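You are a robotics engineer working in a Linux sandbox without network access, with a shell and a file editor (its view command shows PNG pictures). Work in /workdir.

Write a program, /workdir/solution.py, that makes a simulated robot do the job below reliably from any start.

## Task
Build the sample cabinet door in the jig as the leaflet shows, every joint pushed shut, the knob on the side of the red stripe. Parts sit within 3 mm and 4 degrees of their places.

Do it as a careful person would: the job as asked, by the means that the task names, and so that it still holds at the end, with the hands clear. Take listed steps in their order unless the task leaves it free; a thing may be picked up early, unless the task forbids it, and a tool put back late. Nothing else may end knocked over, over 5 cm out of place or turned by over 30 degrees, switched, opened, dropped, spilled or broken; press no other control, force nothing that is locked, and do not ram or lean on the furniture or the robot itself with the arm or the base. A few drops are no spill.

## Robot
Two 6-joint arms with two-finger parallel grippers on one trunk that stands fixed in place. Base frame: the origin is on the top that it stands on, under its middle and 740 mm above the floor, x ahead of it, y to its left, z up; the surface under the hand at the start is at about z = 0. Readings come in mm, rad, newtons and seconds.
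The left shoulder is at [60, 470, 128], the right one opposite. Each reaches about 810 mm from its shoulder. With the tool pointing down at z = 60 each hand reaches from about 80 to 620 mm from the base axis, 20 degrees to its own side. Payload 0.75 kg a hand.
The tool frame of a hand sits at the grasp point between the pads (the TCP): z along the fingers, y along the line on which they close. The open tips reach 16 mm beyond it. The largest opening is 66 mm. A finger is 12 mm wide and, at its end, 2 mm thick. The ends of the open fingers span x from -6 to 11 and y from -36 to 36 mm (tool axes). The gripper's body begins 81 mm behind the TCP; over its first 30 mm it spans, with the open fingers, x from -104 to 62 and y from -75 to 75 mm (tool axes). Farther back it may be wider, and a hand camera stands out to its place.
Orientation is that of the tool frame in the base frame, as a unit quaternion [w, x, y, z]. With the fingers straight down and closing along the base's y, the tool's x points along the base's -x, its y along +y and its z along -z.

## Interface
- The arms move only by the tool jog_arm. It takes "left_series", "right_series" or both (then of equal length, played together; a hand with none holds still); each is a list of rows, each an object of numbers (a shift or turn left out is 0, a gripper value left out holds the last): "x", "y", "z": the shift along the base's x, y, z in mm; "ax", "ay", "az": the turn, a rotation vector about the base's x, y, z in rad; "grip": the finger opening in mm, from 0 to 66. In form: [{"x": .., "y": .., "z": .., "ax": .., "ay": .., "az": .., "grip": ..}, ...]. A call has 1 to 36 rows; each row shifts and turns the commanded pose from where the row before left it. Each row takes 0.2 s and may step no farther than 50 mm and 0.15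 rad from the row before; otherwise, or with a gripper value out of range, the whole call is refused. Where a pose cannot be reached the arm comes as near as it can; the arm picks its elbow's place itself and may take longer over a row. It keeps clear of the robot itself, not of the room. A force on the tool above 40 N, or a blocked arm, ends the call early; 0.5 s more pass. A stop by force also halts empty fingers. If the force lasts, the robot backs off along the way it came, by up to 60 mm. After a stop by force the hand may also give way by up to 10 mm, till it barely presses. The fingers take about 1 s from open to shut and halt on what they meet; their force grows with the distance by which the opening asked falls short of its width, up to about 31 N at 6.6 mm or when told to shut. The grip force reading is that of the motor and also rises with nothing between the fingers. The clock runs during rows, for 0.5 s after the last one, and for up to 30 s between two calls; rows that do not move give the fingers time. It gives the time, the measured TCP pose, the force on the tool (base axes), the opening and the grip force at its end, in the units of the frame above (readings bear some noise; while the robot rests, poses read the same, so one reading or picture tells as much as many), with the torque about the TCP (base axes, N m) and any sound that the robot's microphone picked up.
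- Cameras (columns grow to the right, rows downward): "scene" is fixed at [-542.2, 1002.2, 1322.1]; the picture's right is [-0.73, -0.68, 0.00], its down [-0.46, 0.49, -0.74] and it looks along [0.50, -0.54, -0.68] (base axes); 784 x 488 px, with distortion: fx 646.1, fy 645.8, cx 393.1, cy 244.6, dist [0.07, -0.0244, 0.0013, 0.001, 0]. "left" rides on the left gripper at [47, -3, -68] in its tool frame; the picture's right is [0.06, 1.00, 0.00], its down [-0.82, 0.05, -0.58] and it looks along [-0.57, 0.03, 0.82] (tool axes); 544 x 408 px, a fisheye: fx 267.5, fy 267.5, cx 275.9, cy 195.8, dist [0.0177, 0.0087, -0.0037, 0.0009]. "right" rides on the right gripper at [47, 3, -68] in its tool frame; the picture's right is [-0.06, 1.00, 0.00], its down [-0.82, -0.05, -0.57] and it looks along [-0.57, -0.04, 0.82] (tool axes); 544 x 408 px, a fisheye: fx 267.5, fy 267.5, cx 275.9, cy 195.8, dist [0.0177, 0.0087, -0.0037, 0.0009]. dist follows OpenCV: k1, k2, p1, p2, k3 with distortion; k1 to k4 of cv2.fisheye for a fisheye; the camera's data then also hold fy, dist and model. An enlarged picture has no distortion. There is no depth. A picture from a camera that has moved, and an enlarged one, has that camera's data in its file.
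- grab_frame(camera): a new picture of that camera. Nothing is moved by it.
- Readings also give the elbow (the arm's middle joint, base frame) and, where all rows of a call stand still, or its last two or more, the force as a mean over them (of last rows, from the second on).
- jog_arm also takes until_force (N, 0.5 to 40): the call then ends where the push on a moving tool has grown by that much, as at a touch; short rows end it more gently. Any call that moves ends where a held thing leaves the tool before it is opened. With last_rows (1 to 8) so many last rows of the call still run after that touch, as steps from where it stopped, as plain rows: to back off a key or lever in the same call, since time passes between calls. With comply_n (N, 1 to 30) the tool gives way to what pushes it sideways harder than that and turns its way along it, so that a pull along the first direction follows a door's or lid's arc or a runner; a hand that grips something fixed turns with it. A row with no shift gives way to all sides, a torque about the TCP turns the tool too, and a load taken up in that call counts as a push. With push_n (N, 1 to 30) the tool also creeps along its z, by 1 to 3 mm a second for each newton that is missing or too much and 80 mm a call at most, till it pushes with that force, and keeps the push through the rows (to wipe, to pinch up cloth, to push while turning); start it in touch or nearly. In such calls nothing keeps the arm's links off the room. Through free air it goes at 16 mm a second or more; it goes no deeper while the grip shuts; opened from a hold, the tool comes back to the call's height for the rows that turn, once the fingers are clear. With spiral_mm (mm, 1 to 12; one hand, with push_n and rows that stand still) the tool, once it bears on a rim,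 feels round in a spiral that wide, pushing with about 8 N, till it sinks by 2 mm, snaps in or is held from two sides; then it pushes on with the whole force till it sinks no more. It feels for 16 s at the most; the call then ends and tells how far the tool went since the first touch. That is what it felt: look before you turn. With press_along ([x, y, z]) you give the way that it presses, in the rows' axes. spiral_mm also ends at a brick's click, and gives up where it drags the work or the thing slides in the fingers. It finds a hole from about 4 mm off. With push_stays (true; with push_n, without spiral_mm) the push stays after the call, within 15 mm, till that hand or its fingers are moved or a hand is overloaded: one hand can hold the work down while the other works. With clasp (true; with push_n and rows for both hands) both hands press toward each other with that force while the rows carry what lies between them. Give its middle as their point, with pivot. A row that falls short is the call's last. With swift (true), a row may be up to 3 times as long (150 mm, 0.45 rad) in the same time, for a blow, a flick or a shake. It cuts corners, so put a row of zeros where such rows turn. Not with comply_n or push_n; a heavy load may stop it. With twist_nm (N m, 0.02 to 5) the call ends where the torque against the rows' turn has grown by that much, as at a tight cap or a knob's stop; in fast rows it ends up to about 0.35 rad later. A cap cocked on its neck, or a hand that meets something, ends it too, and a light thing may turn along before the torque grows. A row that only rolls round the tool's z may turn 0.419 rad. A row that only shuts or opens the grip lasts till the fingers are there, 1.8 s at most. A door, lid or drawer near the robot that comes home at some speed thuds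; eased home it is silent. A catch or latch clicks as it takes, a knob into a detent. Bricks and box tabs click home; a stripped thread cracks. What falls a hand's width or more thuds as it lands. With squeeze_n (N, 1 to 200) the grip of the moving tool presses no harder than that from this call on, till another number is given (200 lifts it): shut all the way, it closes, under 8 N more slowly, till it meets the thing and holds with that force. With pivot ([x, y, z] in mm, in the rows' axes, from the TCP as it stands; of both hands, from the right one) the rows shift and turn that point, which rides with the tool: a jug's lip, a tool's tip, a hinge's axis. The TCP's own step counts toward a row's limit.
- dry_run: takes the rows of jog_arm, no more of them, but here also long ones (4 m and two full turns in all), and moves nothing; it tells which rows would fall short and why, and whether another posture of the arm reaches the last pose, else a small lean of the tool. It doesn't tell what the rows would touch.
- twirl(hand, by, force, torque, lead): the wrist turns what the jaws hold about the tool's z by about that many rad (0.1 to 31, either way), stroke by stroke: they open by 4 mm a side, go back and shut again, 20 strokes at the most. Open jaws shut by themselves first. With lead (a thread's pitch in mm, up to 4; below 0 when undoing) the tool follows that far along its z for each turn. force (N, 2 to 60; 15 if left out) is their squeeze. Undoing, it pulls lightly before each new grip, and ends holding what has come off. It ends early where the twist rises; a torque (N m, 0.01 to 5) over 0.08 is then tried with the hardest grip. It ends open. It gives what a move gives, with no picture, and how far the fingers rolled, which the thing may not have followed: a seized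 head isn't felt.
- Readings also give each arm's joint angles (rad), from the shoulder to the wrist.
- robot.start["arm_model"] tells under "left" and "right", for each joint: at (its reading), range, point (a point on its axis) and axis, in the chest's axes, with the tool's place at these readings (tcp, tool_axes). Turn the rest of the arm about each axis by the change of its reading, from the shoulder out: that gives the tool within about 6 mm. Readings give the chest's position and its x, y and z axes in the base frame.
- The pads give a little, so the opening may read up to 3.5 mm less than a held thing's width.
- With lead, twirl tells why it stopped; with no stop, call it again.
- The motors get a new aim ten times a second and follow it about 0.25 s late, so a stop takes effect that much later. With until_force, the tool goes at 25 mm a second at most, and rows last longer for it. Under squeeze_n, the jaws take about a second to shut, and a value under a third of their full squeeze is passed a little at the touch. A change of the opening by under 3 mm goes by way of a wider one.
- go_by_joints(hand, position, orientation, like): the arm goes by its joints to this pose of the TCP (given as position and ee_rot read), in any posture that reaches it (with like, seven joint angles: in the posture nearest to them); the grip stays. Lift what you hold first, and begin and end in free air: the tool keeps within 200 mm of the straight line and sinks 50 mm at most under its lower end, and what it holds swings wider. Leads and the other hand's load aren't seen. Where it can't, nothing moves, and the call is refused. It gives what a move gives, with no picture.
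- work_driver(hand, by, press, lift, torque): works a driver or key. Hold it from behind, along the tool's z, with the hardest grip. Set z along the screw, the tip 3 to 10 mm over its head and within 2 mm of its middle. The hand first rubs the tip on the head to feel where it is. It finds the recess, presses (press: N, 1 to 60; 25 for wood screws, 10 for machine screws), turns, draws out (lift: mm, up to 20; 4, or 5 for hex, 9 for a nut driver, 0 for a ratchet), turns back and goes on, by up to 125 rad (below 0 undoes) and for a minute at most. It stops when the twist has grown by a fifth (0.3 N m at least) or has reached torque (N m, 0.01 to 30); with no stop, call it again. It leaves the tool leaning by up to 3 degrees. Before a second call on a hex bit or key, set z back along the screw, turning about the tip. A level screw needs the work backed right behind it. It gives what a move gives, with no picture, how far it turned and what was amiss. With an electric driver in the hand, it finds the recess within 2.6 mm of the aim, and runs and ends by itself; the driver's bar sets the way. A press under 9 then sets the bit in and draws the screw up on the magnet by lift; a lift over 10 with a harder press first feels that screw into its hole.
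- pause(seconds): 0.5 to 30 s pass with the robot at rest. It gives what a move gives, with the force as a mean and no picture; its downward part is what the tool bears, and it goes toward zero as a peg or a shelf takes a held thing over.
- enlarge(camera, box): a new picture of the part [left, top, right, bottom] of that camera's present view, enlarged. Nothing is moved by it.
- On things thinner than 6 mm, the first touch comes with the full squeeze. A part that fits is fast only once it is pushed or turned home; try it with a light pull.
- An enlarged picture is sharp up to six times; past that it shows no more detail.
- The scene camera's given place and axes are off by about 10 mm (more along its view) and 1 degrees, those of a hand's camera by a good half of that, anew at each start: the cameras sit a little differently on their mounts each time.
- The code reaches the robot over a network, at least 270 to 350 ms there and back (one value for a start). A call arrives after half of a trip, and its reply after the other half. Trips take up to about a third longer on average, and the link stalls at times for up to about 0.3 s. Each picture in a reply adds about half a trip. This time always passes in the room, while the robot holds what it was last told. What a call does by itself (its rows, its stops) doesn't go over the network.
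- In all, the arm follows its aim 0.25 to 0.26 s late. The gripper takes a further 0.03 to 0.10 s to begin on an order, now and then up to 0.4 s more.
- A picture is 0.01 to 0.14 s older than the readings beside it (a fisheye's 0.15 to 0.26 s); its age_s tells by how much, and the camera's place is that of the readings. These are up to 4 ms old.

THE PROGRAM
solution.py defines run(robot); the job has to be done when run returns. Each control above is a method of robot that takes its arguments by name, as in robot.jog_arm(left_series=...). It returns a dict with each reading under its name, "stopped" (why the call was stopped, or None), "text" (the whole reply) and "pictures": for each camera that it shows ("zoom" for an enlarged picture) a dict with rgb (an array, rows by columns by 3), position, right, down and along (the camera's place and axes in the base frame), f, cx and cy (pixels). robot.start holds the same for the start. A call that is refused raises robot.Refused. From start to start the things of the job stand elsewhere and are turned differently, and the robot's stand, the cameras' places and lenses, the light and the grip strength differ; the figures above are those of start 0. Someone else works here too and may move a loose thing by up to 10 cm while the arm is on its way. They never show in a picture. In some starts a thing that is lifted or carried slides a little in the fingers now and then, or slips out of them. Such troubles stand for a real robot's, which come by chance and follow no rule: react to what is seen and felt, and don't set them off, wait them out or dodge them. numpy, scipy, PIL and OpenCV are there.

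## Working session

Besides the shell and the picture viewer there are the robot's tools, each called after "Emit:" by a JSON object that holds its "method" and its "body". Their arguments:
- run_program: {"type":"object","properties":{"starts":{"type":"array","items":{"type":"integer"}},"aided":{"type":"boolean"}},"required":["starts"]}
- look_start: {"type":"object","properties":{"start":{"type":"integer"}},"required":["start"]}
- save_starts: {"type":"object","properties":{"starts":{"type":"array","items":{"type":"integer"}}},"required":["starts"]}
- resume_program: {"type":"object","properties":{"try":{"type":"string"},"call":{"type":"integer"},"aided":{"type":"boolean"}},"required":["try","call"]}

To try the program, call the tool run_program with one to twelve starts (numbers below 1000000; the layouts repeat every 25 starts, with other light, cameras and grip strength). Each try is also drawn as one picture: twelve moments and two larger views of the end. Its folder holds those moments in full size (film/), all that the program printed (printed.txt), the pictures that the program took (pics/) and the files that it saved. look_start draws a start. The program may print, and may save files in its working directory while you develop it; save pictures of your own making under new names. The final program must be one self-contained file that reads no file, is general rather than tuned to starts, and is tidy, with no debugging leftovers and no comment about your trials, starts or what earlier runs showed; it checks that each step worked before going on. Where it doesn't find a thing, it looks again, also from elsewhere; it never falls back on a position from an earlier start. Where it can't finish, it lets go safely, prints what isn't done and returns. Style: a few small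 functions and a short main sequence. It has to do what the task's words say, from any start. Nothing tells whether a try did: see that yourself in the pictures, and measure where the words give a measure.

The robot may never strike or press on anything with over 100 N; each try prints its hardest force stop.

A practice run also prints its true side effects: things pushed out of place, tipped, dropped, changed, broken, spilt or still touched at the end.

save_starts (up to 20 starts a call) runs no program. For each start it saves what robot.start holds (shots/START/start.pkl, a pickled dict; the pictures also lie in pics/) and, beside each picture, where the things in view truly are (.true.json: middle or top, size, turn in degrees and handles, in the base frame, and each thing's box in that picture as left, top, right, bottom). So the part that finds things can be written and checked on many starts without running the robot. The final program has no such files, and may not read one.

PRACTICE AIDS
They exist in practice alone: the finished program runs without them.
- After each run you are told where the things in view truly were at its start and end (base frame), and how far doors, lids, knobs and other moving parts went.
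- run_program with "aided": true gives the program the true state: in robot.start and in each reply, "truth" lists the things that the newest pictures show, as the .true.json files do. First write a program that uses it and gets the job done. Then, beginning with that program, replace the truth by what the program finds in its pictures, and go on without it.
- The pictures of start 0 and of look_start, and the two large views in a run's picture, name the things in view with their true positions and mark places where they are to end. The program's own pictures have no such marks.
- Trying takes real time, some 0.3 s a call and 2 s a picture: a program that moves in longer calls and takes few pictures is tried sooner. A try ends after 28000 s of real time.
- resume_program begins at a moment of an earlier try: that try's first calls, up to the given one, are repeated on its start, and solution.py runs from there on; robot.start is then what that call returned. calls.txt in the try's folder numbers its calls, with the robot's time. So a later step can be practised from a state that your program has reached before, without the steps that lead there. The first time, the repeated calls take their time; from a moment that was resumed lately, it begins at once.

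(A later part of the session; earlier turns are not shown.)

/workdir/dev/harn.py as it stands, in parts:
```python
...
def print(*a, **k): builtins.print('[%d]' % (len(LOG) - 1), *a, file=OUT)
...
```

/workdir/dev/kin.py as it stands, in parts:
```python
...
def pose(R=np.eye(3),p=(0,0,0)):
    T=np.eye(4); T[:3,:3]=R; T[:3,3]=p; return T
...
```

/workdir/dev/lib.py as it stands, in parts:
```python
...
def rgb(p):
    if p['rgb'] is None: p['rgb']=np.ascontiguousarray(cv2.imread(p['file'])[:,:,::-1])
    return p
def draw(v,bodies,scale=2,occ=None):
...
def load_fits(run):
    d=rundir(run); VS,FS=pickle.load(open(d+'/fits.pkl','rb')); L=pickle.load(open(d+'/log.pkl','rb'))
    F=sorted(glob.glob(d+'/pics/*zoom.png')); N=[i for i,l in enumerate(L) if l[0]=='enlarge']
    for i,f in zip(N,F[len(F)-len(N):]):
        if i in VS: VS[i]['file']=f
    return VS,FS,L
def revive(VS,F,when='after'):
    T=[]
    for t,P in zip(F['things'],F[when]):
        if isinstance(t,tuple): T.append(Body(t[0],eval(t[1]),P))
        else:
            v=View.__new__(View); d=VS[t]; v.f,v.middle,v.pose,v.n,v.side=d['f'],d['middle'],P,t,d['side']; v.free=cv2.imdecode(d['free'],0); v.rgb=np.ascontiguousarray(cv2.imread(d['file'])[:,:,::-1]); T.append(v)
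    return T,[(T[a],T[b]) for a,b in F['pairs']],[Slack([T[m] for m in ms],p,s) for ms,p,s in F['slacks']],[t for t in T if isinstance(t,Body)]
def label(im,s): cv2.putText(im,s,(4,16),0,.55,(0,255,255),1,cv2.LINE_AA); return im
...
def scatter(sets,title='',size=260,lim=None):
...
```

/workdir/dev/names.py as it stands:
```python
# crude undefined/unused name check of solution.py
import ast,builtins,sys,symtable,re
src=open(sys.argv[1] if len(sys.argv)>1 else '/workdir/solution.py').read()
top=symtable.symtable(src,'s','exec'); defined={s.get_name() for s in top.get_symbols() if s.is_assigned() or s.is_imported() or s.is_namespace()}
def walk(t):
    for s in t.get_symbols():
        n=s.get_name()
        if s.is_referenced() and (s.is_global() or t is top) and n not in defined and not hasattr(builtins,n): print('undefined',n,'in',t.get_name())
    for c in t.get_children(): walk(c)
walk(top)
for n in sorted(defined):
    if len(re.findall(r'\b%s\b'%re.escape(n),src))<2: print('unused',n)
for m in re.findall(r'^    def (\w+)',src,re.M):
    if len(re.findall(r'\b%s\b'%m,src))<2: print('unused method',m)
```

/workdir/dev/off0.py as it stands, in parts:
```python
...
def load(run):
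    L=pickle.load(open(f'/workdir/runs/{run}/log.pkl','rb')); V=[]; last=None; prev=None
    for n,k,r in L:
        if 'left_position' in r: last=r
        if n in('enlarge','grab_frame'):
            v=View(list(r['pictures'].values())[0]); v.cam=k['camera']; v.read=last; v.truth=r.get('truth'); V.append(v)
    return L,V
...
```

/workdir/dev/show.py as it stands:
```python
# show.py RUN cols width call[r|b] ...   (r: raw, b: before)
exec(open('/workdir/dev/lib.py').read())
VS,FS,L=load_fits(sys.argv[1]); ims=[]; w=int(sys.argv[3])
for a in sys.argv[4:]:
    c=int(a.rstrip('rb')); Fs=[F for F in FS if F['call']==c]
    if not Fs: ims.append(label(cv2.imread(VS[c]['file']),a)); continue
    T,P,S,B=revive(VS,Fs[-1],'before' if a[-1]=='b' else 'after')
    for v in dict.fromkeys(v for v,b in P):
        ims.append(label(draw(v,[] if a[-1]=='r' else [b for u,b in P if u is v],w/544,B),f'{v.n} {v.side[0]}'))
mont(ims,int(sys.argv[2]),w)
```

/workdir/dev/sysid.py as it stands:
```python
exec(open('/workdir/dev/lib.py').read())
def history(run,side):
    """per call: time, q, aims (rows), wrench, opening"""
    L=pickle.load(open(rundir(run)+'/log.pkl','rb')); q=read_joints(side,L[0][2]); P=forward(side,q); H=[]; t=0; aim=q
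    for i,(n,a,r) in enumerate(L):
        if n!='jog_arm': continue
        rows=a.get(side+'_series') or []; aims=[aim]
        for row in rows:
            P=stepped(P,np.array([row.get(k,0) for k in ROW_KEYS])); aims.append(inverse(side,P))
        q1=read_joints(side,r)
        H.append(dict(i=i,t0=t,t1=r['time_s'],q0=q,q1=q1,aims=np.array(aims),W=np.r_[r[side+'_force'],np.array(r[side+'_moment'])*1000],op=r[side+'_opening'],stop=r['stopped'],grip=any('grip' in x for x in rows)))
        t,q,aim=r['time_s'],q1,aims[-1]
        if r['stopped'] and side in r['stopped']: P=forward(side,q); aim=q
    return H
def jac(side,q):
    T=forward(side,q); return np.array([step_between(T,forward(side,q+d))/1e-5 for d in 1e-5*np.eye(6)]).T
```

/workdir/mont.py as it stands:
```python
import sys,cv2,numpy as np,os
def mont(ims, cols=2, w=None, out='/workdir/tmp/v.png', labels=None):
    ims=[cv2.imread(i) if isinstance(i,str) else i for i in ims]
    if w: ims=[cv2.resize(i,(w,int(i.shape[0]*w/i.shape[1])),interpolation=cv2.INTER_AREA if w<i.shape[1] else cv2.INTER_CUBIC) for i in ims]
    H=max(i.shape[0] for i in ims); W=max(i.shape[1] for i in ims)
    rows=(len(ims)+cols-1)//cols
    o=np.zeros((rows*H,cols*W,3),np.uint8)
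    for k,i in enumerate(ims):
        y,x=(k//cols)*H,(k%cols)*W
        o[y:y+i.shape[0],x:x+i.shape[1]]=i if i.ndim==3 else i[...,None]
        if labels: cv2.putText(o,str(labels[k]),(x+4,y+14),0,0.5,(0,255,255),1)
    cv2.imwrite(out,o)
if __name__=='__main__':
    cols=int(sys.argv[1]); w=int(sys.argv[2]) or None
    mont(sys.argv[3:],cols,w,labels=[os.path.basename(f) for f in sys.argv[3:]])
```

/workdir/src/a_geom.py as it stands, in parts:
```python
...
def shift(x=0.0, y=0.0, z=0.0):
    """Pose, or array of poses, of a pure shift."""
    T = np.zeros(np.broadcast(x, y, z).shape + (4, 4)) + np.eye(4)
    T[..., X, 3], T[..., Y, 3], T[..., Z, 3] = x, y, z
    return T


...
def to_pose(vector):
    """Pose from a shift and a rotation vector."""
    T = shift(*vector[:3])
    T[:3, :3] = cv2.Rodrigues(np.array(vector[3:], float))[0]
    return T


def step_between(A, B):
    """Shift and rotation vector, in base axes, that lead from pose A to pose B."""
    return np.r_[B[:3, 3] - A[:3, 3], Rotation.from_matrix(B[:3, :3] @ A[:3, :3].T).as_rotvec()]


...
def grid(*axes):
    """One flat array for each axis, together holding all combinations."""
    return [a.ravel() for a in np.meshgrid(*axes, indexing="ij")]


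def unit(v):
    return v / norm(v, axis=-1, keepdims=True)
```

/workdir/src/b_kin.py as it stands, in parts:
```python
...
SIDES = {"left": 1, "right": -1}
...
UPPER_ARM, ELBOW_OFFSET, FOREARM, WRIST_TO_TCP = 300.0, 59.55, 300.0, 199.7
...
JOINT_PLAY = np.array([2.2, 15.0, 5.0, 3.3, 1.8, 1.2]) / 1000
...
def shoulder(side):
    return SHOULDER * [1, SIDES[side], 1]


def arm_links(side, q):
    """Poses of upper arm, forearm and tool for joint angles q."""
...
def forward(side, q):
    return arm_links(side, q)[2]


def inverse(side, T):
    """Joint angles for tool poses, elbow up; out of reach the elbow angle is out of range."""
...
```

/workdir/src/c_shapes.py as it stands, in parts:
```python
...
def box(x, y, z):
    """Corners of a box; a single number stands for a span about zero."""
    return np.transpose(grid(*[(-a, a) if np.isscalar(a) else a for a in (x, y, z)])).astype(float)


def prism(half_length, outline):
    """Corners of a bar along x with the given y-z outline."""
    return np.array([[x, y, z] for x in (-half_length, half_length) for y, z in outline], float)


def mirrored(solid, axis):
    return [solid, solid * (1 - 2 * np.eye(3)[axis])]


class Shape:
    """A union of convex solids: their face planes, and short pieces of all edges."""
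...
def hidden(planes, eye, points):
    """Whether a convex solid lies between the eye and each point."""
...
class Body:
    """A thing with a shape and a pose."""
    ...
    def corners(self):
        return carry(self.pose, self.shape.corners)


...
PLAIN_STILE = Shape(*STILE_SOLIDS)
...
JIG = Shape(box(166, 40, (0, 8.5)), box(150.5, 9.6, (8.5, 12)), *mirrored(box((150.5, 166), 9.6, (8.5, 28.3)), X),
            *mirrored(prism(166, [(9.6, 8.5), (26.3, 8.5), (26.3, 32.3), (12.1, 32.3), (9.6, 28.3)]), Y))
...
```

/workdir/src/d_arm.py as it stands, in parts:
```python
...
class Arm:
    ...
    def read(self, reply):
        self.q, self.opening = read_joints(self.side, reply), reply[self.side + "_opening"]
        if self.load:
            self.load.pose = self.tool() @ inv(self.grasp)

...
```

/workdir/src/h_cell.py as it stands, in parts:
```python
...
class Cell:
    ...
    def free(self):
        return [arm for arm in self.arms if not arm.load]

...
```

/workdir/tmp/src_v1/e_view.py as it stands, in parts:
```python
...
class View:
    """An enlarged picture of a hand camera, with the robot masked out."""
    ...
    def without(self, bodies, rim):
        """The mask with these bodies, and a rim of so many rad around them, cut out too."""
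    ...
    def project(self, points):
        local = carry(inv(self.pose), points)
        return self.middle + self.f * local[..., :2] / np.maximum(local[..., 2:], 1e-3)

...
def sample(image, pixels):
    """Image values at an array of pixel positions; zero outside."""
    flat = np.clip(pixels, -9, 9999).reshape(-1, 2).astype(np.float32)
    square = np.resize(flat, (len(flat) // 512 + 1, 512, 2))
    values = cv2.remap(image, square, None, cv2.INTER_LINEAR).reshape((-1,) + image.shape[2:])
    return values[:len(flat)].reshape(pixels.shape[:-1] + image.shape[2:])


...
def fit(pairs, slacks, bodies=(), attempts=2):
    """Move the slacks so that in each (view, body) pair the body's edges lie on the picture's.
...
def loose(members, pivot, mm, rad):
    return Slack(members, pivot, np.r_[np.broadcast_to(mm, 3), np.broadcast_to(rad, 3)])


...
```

```bash
cd /workdir && cat > tmp/t35.py <<'E'
exec(open('/workdir/dev/sysid.py').read())
S=[[[] for j in range(6)] for k in range(2)]; D=[];W=[]
for run in ('015_start9','015_start3'):
  for side in SIDES:
    H=history(run,side); Q=np.array([h['q1'] for h in H])
    lead=np.array([h['aims'][-1]-h['q1'] for h in H])*1000; J=np.array([jac(side,q) for q in Q]); Wr=np.array([h['W'] for h in H])
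    tau=np.einsum('nij,ni->nj',J[:,:3],Wr[:,:3])/1000; tm=np.einsum('nij,ni->nj',J[:,3:],Wr[:,3:])/1000
    near=abs(np.diff(Q,axis=0)).max(1)<0.03
    for j in range(6):
        S[0][j].append((np.diff(lead,axis=0)[near,j],np.diff(tau,axis=0)[near,j])); S[1][j].append((np.diff(lead,axis=0)[near,j],np.diff(tm,axis=0)[near,j]))
    D.append(np.diff(lead,axis=0)[near]); W.append(np.c_[np.diff(tau,axis=0),np.diff(tm,axis=0)][near])
mont([scatter(S[k][j],['dJvF vs dlead','dJwM vs dlead'][k]+str(j)) for k in range(2) for j in range(6)],6)
D,W=np.vstack(D),np.vstack(W); c=np.linalg.lstsq(D/1000,W,rcond=None)[0]; print(c.T.round()); print(W.std(0),(W-D/1000@c).std(0))
E
python tmp/t35.py
```

```text
[[ -63.    5.  -16.  -33.  -12.    7.]
 [   8.  -82. -198.    9.  -54.   -7.]
 [  34.   22. -354.    5. -164.  -21.]
 [ -29.    3.   14.   -7.    4.   11.]
 [   3.   65. -186.    3. -104.   -1.]
 [   0.    0.    0.    0.    0.    0.]
 [  10.    0.    0.    9.   -2.    2.]
 [  -3.    1.    7.    4.  -14.    1.]
 [  -3.    1.    7.    4.  -14.    1.]
 [  -4.   -0.   -1.   -6.   -1.   -3.]
 [  -5.    2.    6.    3.  -18.   -0.]
 [  -1.   -0.   -0.   -3.   -0.   -3.]]
[0.55 1.26 1.85 0.27 1.18 0.   0.07 0.15 0.15 0.06 0.17 0.04] [0.54 0.93 1.39 0.26 0.85 0.   0.07 0.14 0.14 0.06 0.15 0.04]
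```

View /workdir/tmp/v.png

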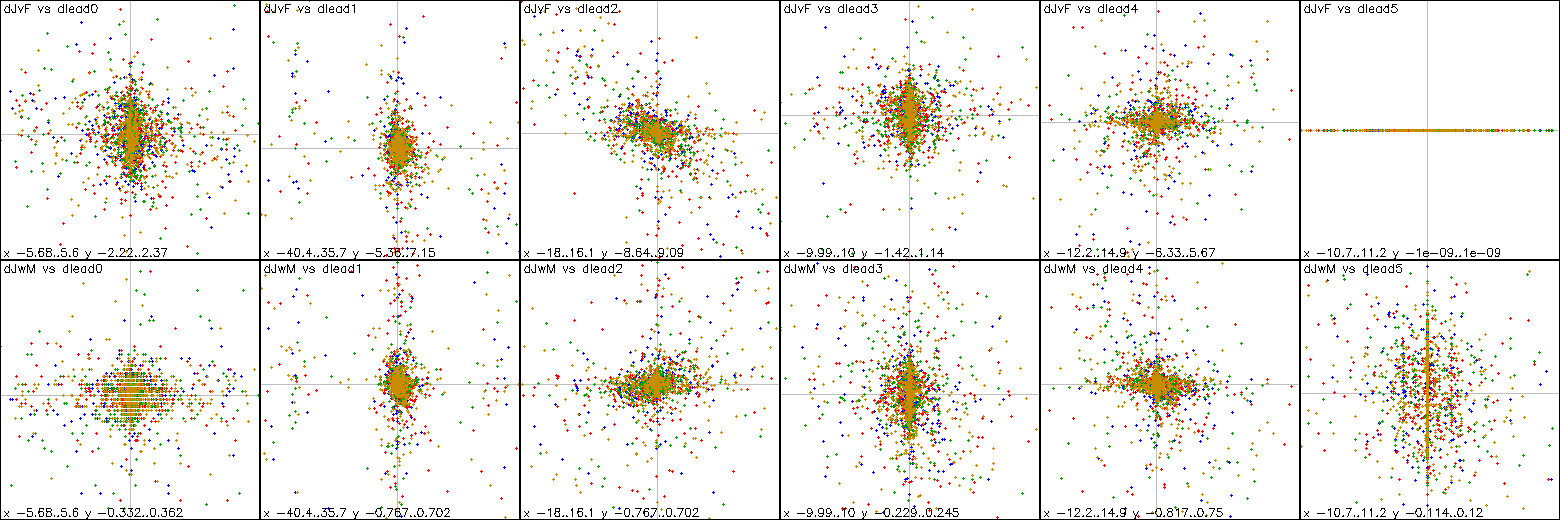

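```bash
cd /workdir && cat > tmp/t36.py <<'E'
exec(open('/workdir/dev/sysid.py').read())
S=[[] for j in range(6)]
for run in ('015_start9','015_start3','015_start22'):
  for side in SIDES:
    H=history(run,side); H=H[:next((k for k,h in enumerate(H) if h['stop']),len(H))]; Q=np.array([h['q1'] for h in H]); A=forward(side,np.array([h['aims'][-1] for h in H]))
    J=np.array([jac(side,q) for q in Q]); lev=-J[:,2]/500; W=np.array([forward(side,q) for q in Q]); levw=np.array([-(jac(side,q)[2]-WRIST_TO_TCP*np.cross(jac(side,q)[3:].T,T[:3,2])[:,2]) for q,T in zip(Q,W)])/500
    use=np.array([len(h['aims'])>1 and h['op']>60 for h in H])
    def model(x):
        play,tau=np.exp(x[:6])*JOINT_PLAY,25; s=np.zeros(6); out=[]
        for h in H:
            if len(h['aims'])==1: s=s*np.exp(-(h['t1']-h['t0'])/tau)
            for d in np.diff(h['aims'],axis=0): s=np.clip(s+d,-play,play)
            out.append(s)
        C=shift(*x[6:9])@A@to_pose(np.r_[0,0,0,x[9:12]/1000])
        return (inverse(side,C)-Q-np.array(out))*1000-(lev-levw)*x[12:18]-levw*x[18:24]
    f=lambda x:np.r_[model(x)[use].ravel(),x[12:]/100,x[:6]]
    x=least_squares(f,np.zeros(24),loss='soft_l1',f_scale=3,max_nfev=12,diff_step=None).x; r=model(x)[use]
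    print(run,side,'play',(np.exp(x[:6])*JOINT_PLAY*1000).round(1),'p0',x[6:9].round(1),'E',x[9:12].round(),'\n    tool',x[12:18].round(),'wrist',x[18:].round(),'rms',r.std(0).round(1),'mad',np.median(abs(r),0).round(1))
    for j in range(6): S[j].append((Q[use,5],r[:,j]))
mont([scatter(S[j],'res vs q5 %d'%j) for j in range(6)],6)
E
time python tmp/t36.py
```

```text
015_start9 left play [ 3.3 14.3  8.4  3.4  5.   3.9] p0 [-2.8  2.4  4.3] E [  5. -12.  -2.] 
    tool [  0.  -3.  -4. -17.  -9.  -0.] wrist [ -0. -24.  -8.   0.   1.   0.] rms [3.6 7.4 7.7 4.1 4.8 4.8] mad [1.9 4.  2.7 2.3 2.9 3.1]
015_start9 right play [ 2.9 14.1  7.1  4.2  3.1  4.6] p0 [-2.  -2.6 11.9] E [-18. -12.   2.] 
    tool [  0.  -7.  -3. -14. -11.   0.] wrist [  0. -25.  -6.  -0.  -0.   0.] rms [3.8 4.3 5.  5.4 5.6 6.6] mad [1.6 3.1 3.2 3.3 4.9 3.7]
015_start3 left play [ 3.  15.8  8.7  3.3  4.4  3. ] p0 [-1.2  1.8 12.4] E [ 16. -16.  -3.] 
    tool [  0.  -8.  11. -18.  -8.  -0.] wrist [  0. -23. -16.   0.  -0.   0.] rms [3.9 5.4 9.2 6.7 6.6 9.2] mad [1.9 3.3 4.8 3.2 4.  5. ]
015_start3 right play [ 2.3 14.9  9.   3.2  3.5  5.5] p0 [-0.6 -2.1  6.4] E [-15. -18.  -5.] 
    tool [  0. -12.  -5. -25.  -6.   0.] wrist [  0. -24.  -5.  -0.   1.   0.] rms [ 7.1  7.6  9.8  6.2  5.9 11.1] mad [3.1 5.  4.5 3.7 3.6 7.8]
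015_start22 left play [ 3.7 14.6  6.7  3.7  3.7  4.2] p0 [-1.6  1.2  7.6] E [ 16. -14.  -1.] 
    tool [ 0. -1. -2. -7. -2.  0.] wrist [  0. -23.  -9.   0.   0.   0.] rms [2.6 4.  3.9 3.4 3.  4. ] mad [1.7 2.9 2.9 2.5 2.1 3.2]
015_start22 right play [ 4.  13.9  7.3  2.4  3.7  3.6] p0 [-0.4 -1.   5.1] E [ -1. -17.  -0.] 
    tool [ -0.   6.  -4. -20.  -8.  -0.] wrist [  0. -24.  -8.  -0.  -0.   0.] rms [2.3 4.3 4.3 2.4 3.2 3.6] mad [1.2 2.9 2.  1.2 1.6 2.5]
real	0m20.449s
user	0m25.666s
sys	0m0.204s
```

```bash
cd /workdir && cat > tmp/t37.py <<'E'
exec(open('/workdir/dev/sysid.py').read())
ims=[]; PL=np.array([3,14.5,7.5,3.3,3.8,4])/1000
def sagm(side,q):
    J=jac(side,q); T=forward(side,q); lev=-J[2]/500; levw=-(J[2]-WRIST_TO_TCP*np.cross(J[3:].T,T[:3,2])[:,2])/500
    return ((lev-levw)*[0,-6,-6,-16,-8,0]+levw*[0,-24,-8,0,0,0])/1000
for run,side in (('015_start3','right'),('015_start9','right'),('015_start3','left')):
    H=history(run,side); s=np.zeros(6); R=[]
    for h in H:
        if len(h['aims'])==1: s=s*np.exp(-(h['t1']-h['t0'])/25)
        for d in np.diff(h['aims'],axis=0): s=np.clip(s+d,-PL,PL)
        if len(h['aims'])>1 and h['op']>60:
            C=forward(side,h['q1']+s+sagm(side,h['q1'])); A=forward(side,h['aims'][-1]); d=step_between(A,C)
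            R.append(np.r_[h['i'],d[:3],A[:3,:3].T@d[3:]*1000,d[3:]*1000])
    R=np.array(R); ims+=[scatter([(R[:,0],R[:,k+j]) for j in range(3)],run+side+t,400) for k,t in ((1,' pos'),(4,' rot tool'),(7,' rot base'))]
mont(ims,3)
E
python tmp/t37.py
```

```text
(no output)
```

View /workdir/tmp/v.png

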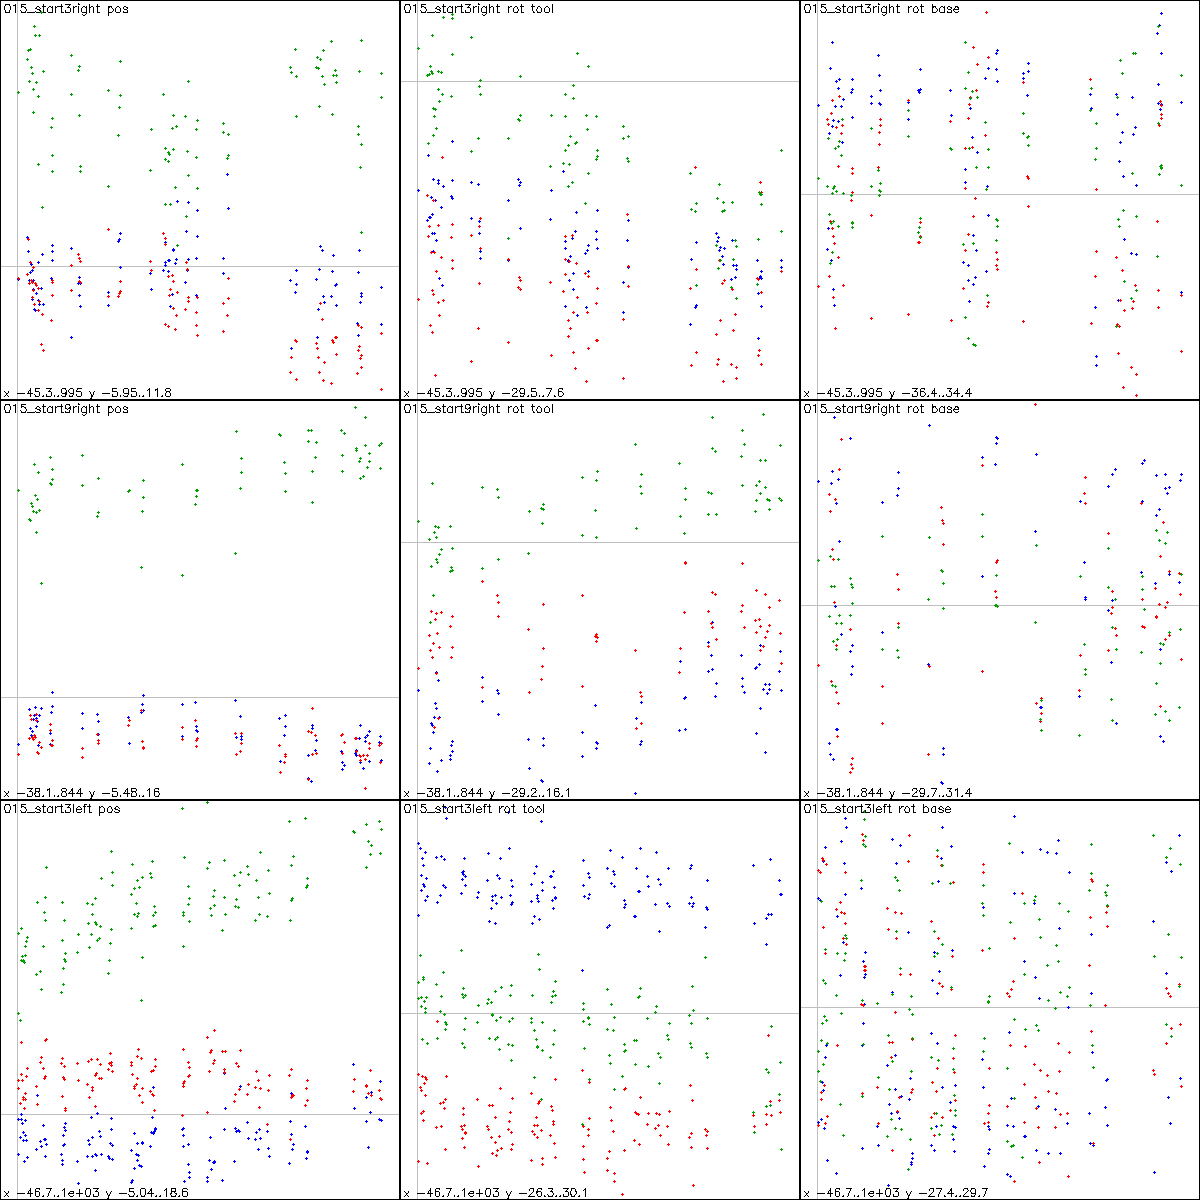

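```bash
cd /workdir && cat > tmp/t38.py <<'E'
exec(open('/workdir/dev/sysid.py').read())
def prep(run,side):
    H=history(run,side); H=H[:next((k for k,h in enumerate(H) if h['stop']),len(H))]
    for h in H:
        n=len(h['aims'])-1; h['n']=n
        h['small']=0<n<=4 and not h['grip'] and abs(h['q1']-h['q0']).max()<0.05 and h['t1']-h['t0']<4
        h['rest']=max(h['t1']-h['t0']-(0.2*n+0.5)*(n>0),0)
    return H
def sim(H,P):
    # P: (m,3,6) play,tau,creep
    play,tau,cr=P[:,0],P[:,1],P[:,2]; s=np.zeros_like(play); R=[]
    for h in H:
        dq=0
        ex=s-np.clip(s,-play,play); s2=(s-ex)*np.exp(-h['rest']/cr)+ex*np.exp(-h['rest']/tau); dq=s-s2; s=s2
        if h['n']:
            D=np.diff(h['aims'],axis=0)
            if len(D)>6: 
                for d in D[:-6]: s=np.clip(s+d,-play,play)
                D=D[-6:]
            for d in list(np.repeat(D/4,4,axis=0))+[0]*5:
                s=s+d; ins=np.clip(s,-play,play); m=(s-ins)*(1-np.exp(-0.05/tau))+ins*0.05/cr; s=s-m; dq=dq+m
        if h['small']: R.append(dq-(h['q1']-h['q0']))
    return np.array(R)*1000
pl=np.array([.6,.7,.8,.9,1,1.1,1.2,1.35,1.5,1.8,2.2,2.8]); ta=np.array([.03,.06,.1,.15,.22,.3,.45,.7]); a,b=grid(pl,ta)
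P=np.stack([a[:,None]*JOINT_PLAY,b[:,None]*np.ones(6),np.full((len(a),6),25.)],1)
for run in ('015_start9','015_start3','015_start22'):
  for side in SIDES:
    H=prep(run,side); R=sim(H,P); c=np.mean(np.minimum(abs(R),4),0); k=c.argmin(0)
    print(run,side,len(R),'play',(a[k]*JOINT_PLAY*1000).round(1),'tau',b[k],'mad',np.median(abs(R[:,k,range(6)]),0).round(1))
E
time python tmp/t38.py
```

```text
015_start9 left 132 play [ 2.  20.2  7.5  2.6  2.7  3.4] tau [0.03 0.1  0.06 0.03 0.15 0.03] mad [0.4 0.7 1.3 0.5 1.4 1.2]
015_start9 right 225 play [ 2.  22.5 14.   4.9  3.2  3.4] tau [0.1  0.1  0.15 0.06 0.15 0.22] mad [0.5 0.8 1.5 0.9 1.7 1.1]
015_start3 left 169 play [ 2.  18.   6.8  5.9  4.   3.4] tau [0.1  0.03 0.22 0.03 0.03 0.1 ] mad [0.8 1.4 1.8 1.5 1.9 2. ]
015_start3 right 287 play [ 2.  22.5  5.5  3.6  2.4  3.4] tau [0.1  0.1  0.15 0.06 0.15 0.06] mad [0.8 1.4 2.4 0.8 2.1 1.7]
015_start22 left 3 play [ 3.3 27.   6.   3.3  5.   3.4] tau [0.03 0.1  0.03 0.1  0.03 0.03] mad [0.4 0.2 0.5 0.3 1.2 1.1]
015_start22 right 40 play [ 3.  18.   5.5  4.   1.6  2.2] tau [0.22 0.15 0.3  0.22 0.22 0.15] mad [0.3 0.8 1.4 0.4 1.2 0.6]
real	0m3.090s
user	0m3.034s
sys	0m0.256s
```

```bash
cd /workdir && cat > tmp/t39.py <<'E'
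exec(open('/workdir/tmp/t38.py').read().split('def sim')[0])
def sim(H,P,side):
    tau=np.array([.1,.1,.13,.1,.15,.1]); s=np.zeros_like(P[:,0]); R=[]
    for h in H:
        if 'lev' not in h:
            u,f,T=arm_links(side,h['q1']); w=T[:3,3]-WRIST_TO_TCP*T[:3,2]; r=unit(np.r_[(w-shoulder(side))[:2],0]); m=(w+T[:3,3])/2
            h['lev']=abs(np.array([0,(m-shoulder(side))@r,(m-f[:3,3])@r,0,0,0]))/400
        play=P[:,0]+P[:,1]*h['lev']; cr=P[:,2]
        ex=s-np.clip(s,-play,play); s2=(s-ex)*np.exp(-h['rest']/cr)+ex*np.exp(-h['rest']/tau); dq=s-s2; s=s2
        if h['n']:
            D=np.diff(h['aims'],axis=0)
            if len(D)>6: 
                for d in D[:-6]: s=np.clip(s+d,-play,play)
                D=D[-6:]
            for d in list(np.repeat(D/4,4,axis=0))+[0]*5:
                s=s+d; ins=np.clip(s,-play,play); m=(s-ins)*(1-np.exp(-0.05/tau))+ins*0.05/cr; s=s-m; dq=dq+m
        if h['small']: R.append(dq-(h['q1']-h['q0']))
    return np.array(R)*1000
a,b,c=grid(np.array([0,.2,.4,.6,.8,1,1.2,1.4,1.6,2,2.5,3]),np.array([0,.2,.4,.6,.8,1,1.2,1.4,1.6]),np.array([15,30,60,200.]))
P=np.stack([a[:,None]*JOINT_PLAY+1e-9,b[:,None]*JOINT_PLAY,c[:,None]*np.ones(6)],1); RR=[]
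for run in ('015_start9','015_start3','015_start22'):
  for side in SIDES:
    H=prep(run,side); RR.append(sim(H,P,side))
R=np.vstack(RR); cost=np.mean(np.minimum(abs(R),8),0)
for j in range(6):
    for k in cost[:,j].argsort()[:3 if j in(1,2) else 1]: print(j,round(a[k]*JOINT_PLAY[j]*1000,1),round(b[k]*JOINT_PLAY[j]*1000,1),c[k],cost[k,j].round(2))
    k=np.flatnonzero((a==1)&(b==0)&(c==30))[0]; print('   now',cost[k,j].round(2)); k=np.flatnonzero(b==0); k=k[cost[k,j].argmin()]; print('   const',round(a[k]*JOINT_PLAY[j]*1000,1),cost[k,j].round(2))
E
time python tmp/t39.py
```

```text
0 1.8 0.0 200.0 0.99
   now 0.99
   const 1.8 0.99
1 3.0 15.0 30.0 1.61
1 6.0 12.0 30.0 1.62
1 0.0 18.0 30.0 1.63
   now 2.0
   const 21.0 1.73
2 2.0 8.0 15.0 2.62
2 3.0 6.0 15.0 2.62
2 4.0 5.0 15.0 2.62
   now 2.7
   const 7.0 2.63
3 2.6 0.0 60.0 1.59
   now 1.62
   const 2.6 1.59
4 2.9 2.9 200.0 2.43
   now 2.46
   const 2.9 2.43
5 3.0 0.2 200.0 2.06
   now 2.2
   const 3.0 2.06
real	0m3.586s
user	0m3.504s
sys	0m0.283s
```

```bash
cd /workdir
python dev/show.py 015_start22 2 800 150
```

```text
(no output)
```

View /workdir/tmp/v.png

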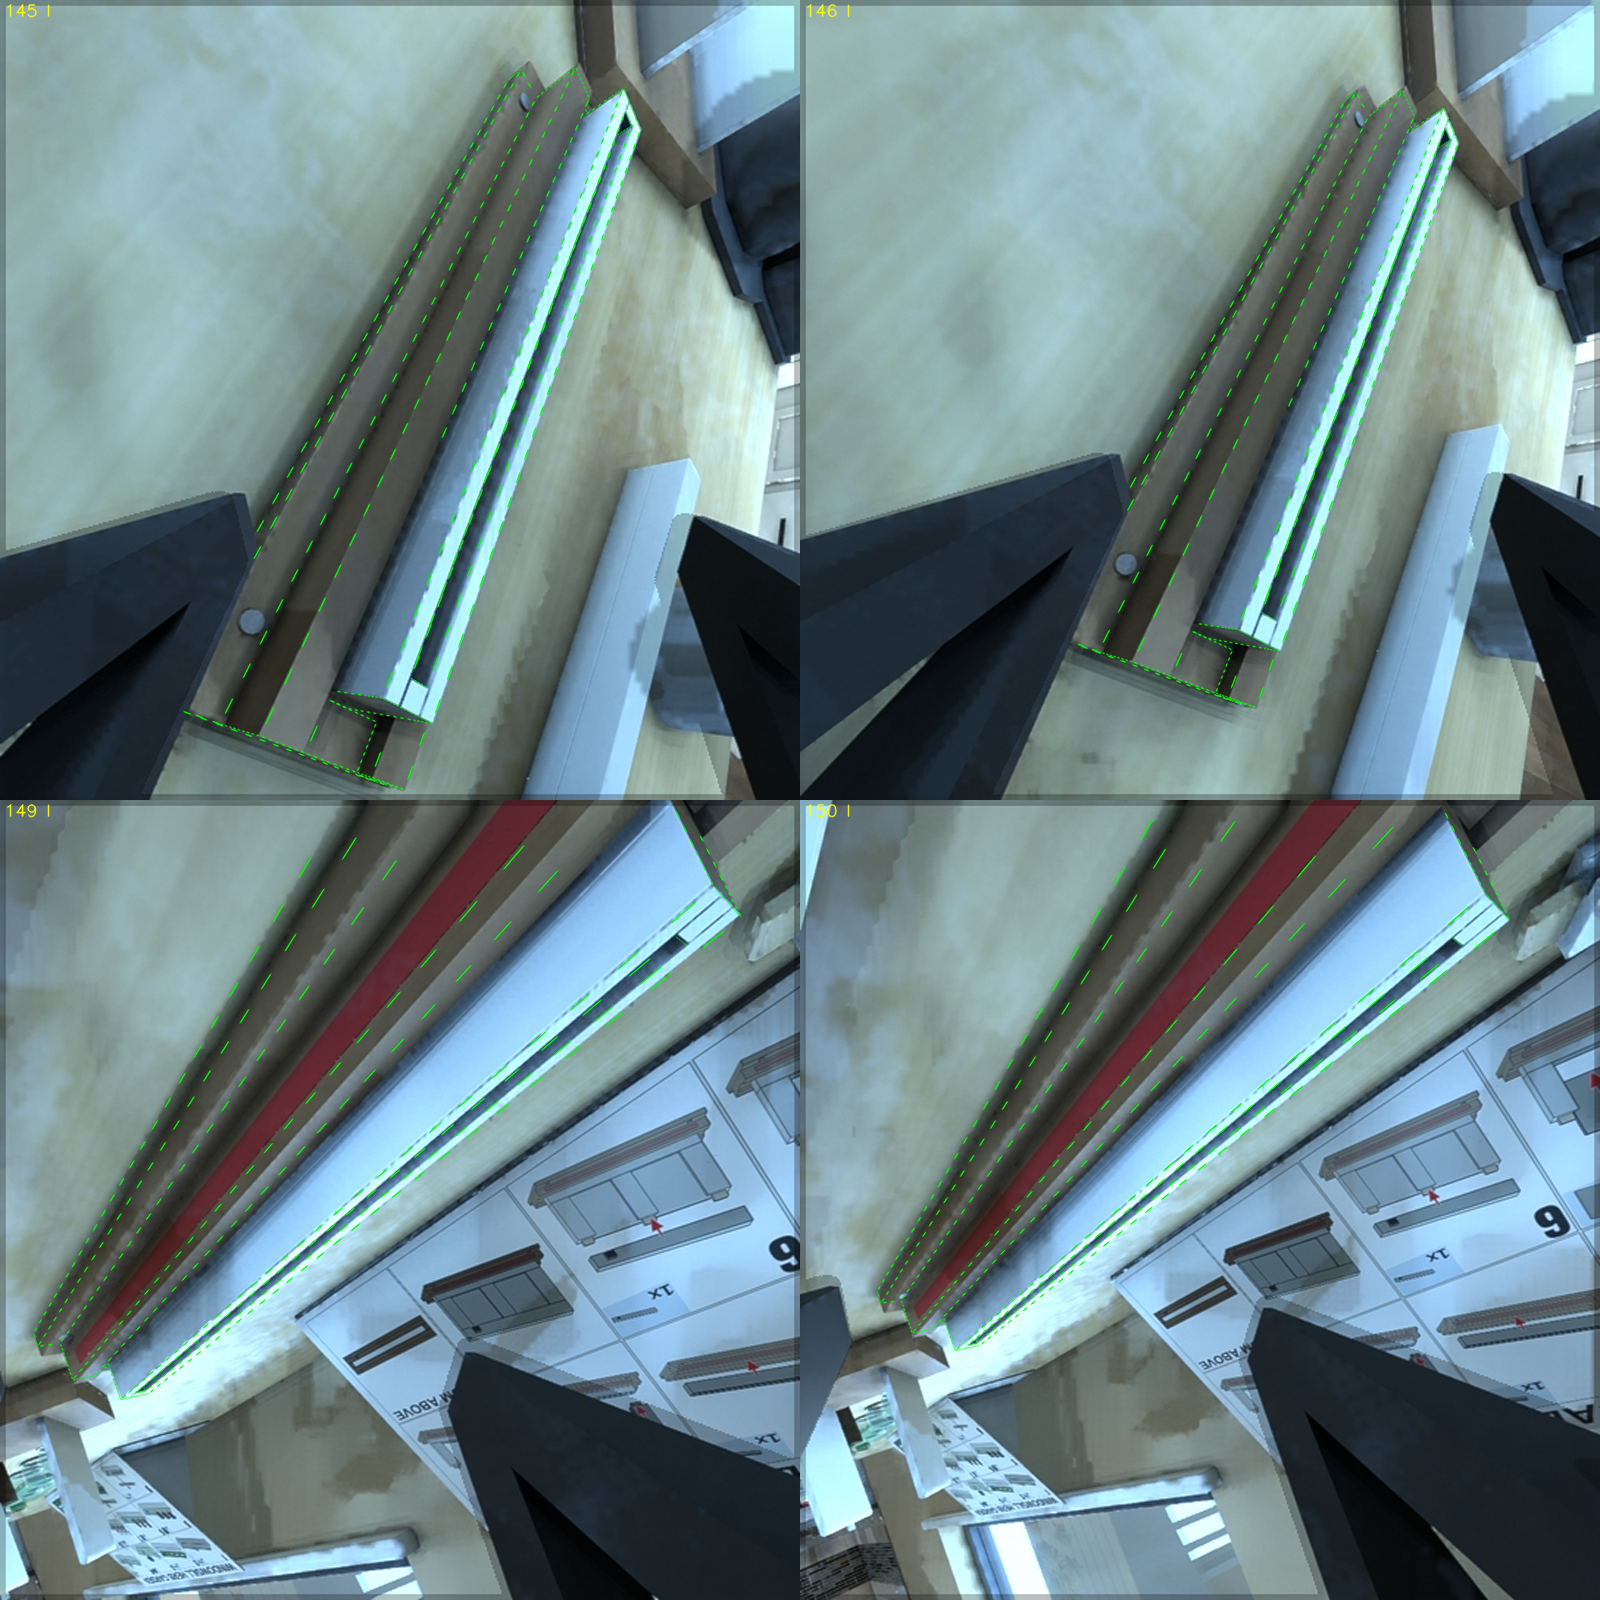

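```bash
cd /workdir && cat > tmp/t40.py <<'E'
exec(open('/workdir/dev/lib.py').read())
V=[]
for run in ('015_start9','015_start3'):
    VS,FS,L=load_fits(run)
    for F in FS:
        if len(F['slacks'])<3: continue
        names=[t[1] for t in F['things'] if isinstance(t,tuple)]
        T,P,S,B=revive(VS,F); part=S[-1].members[0]; door=[b for b in dict.fromkeys(b for v,b in P) if b is not part]
        if len(door)<3: continue
        jig=door[0]
        for s in S[:2]:
            fit([(v,b) for v in s.members for b in door[1:]],[loose(s.members,jig.pose@shift(z=50),2,0.012)],B,2)
            for v in s.members:
                v.free=v.without([b for b in B if b is not jig],0.003); v.pose=inv(jig.pose)@v.pose; V.append(v)
pickle.dump([v.__dict__ for v in V],open('tmp/jigviews.pkl','wb')); print(len(V))
E
time python tmp/t40.py
cat > tmp/t41.py <<'E'
exec(open('/workdir/dev/lib.py').read())
V=[]
for d in pickle.load(open('tmp/jigviews.pkl','rb')): v=View.__new__(View); v.__dict__=d; V.append(v)
core=Shape(box(163,37,(0,6)),box(163,23,(0,25))).planes
def tomo(axis,us,zs,along):
    tot=np.zeros((len(zs),len(us))); cnt=tot+1e-3
    U,Zz=np.meshgrid(us,zs)
    for v in V:
        g=cv2.GaussianBlur(np.sqrt(v.rgb/255).astype(np.float32),(0,0),.7); gx,gy=cv2.Sobel(g,-1,1,0)/8,cv2.Sobel(g,-1,0,1)/8
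        for a in along:
            P=np.stack([np.full_like(U,a),U,Zz] if axis==X else [U,np.full_like(U,a),Zz],-1); px=v.project(P); t=unit(v.project(P+np.eye(3)[axis])-px)
            w=(sample(v.free,px)==255)*~hidden(core,v.pose[:3,3],P.reshape(-1,3)).reshape(U.shape)
            m=norm(sample(gx,px)*t[...,1:]-sample(gy,px)*t[...,:1],axis=-1); tot+=w*np.minimum(m,.04); cnt+=w
    return tot/(cnt+5)
def show(M,us,zs,pts):
    k=.25; im=cv2.cvtColor(cv2.resize(np.uint8(np.clip(M/np.percentile(M,99.7),0,1)*255)[::-1],None,fx=4,fy=4,interpolation=cv2.INTER_CUBIC),cv2.COLOR_GRAY2BGR)
    for u,z in pts: cv2.drawMarker(im,(int((u-us[0])/k*4+2),int((zs[-1]-z)/k*4+2)),(0,0,255),cv2.MARKER_CROSS,9)
    for u in range(int(us[0])//5*5,int(us[-1]),5): cv2.putText(im,str(u),(int((u-us[0])/k*4)-6,im.shape[0]-3),0,.4,(0,255,255))
    return im
zs=np.arange(-4,37,.25); us=np.arange(-46,46,.25); A=show(tomo(X,us,zs,np.linspace(-140,140,9)),us,zs,JIG.corners[:,1:])
ims=[]
for sg in (-1,1):
    us=np.arange(130,176,.25) if sg>0 else np.arange(-176,-130,.25); ims.append(show(tomo(Y,us,zs,[-35,-30,-23,-19,-15,15,19,23,30,35]),us,zs,JIG.corners[:,::2]))
cv2.imwrite('tmp/v.png',np.vstack([A,np.hstack(ims)]))
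E
time python tmp/t41.py
```

```text
184
real	0m25.803s
user	0m40.941s
sys	0m1.528s

real	0m48.827s
user	1m33.872s
sys	0m2.080s
```

View /workdir/tmp/v.png

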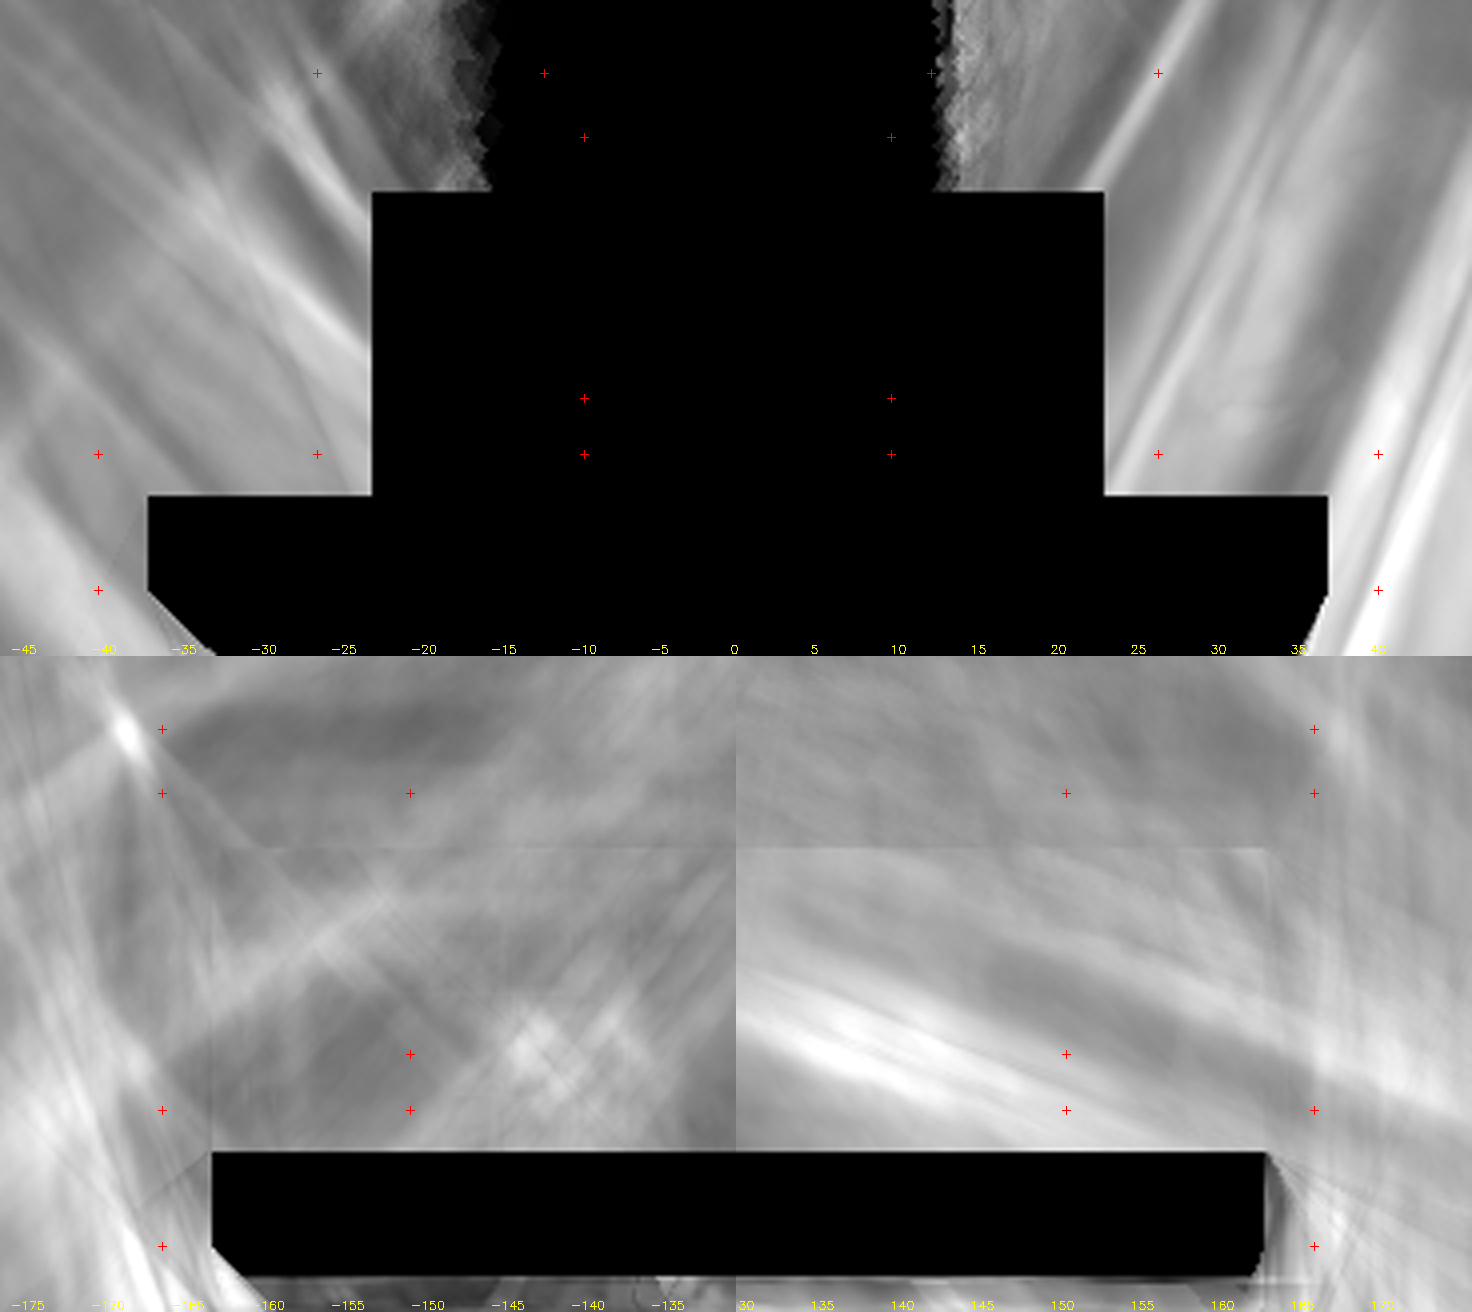

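```bash
cd /workdir && cat > tmp/t42.py <<'E'
exec(open('/workdir/dev/lib.py').read())
V=[]
for d in pickle.load(open('tmp/jigviews.pkl','rb')): v=View.__new__(View); v.__dict__=d; V.append(v)
J=Shape(box(168,40,(0,12)),*mirrored(box((150.5,168),9.8,(12,28)),X),*mirrored(prism(168,[(9.8,12),(26,12),(26,32),(12,32),(9.8,28)]),Y))
B=[Body('j',J,np.eye(4)),Body('s',PLAIN_STILE,shift(z=32))]; c=[]
for v in V:
    for e in (-1,1):
        pts=box((140*e,170*e),40,(0,32)); px=v.project(pts); eye=v.pose[:3,3]
        if (px>0).all() and (px<v.rgb.shape[1::-1]).all() and sample(v.free,px).mean()>120: c.append((np.ptp(px,axis=0).max(),v,px,unit(eye-pts.mean(0))))
c.sort(key=lambda x:-x[0]); ims=[]; ways=[]
for s,v,px,w in c:
    if all(w@u<.97 for u in ways) and len(ims)<12:
        ways.append(w); k=520/(s+16); lo=np.maximum((px.min(0)+px.max(0))/2-(s+16)/2,0)*k; x,y=lo.astype(int); v.free[:]=255; v.rgb=np.uint8(np.clip((v.rgb/255)**.6*300,0,255))
        for b in ([],B): ims.append(label(np.ascontiguousarray(draw(v,b,k,B)[y:y+520,x:x+520]),str(v.n)+str(w.round(1))))
mont(ims,4,None)
E
python tmp/t42.py
```

```text
(no output)
```

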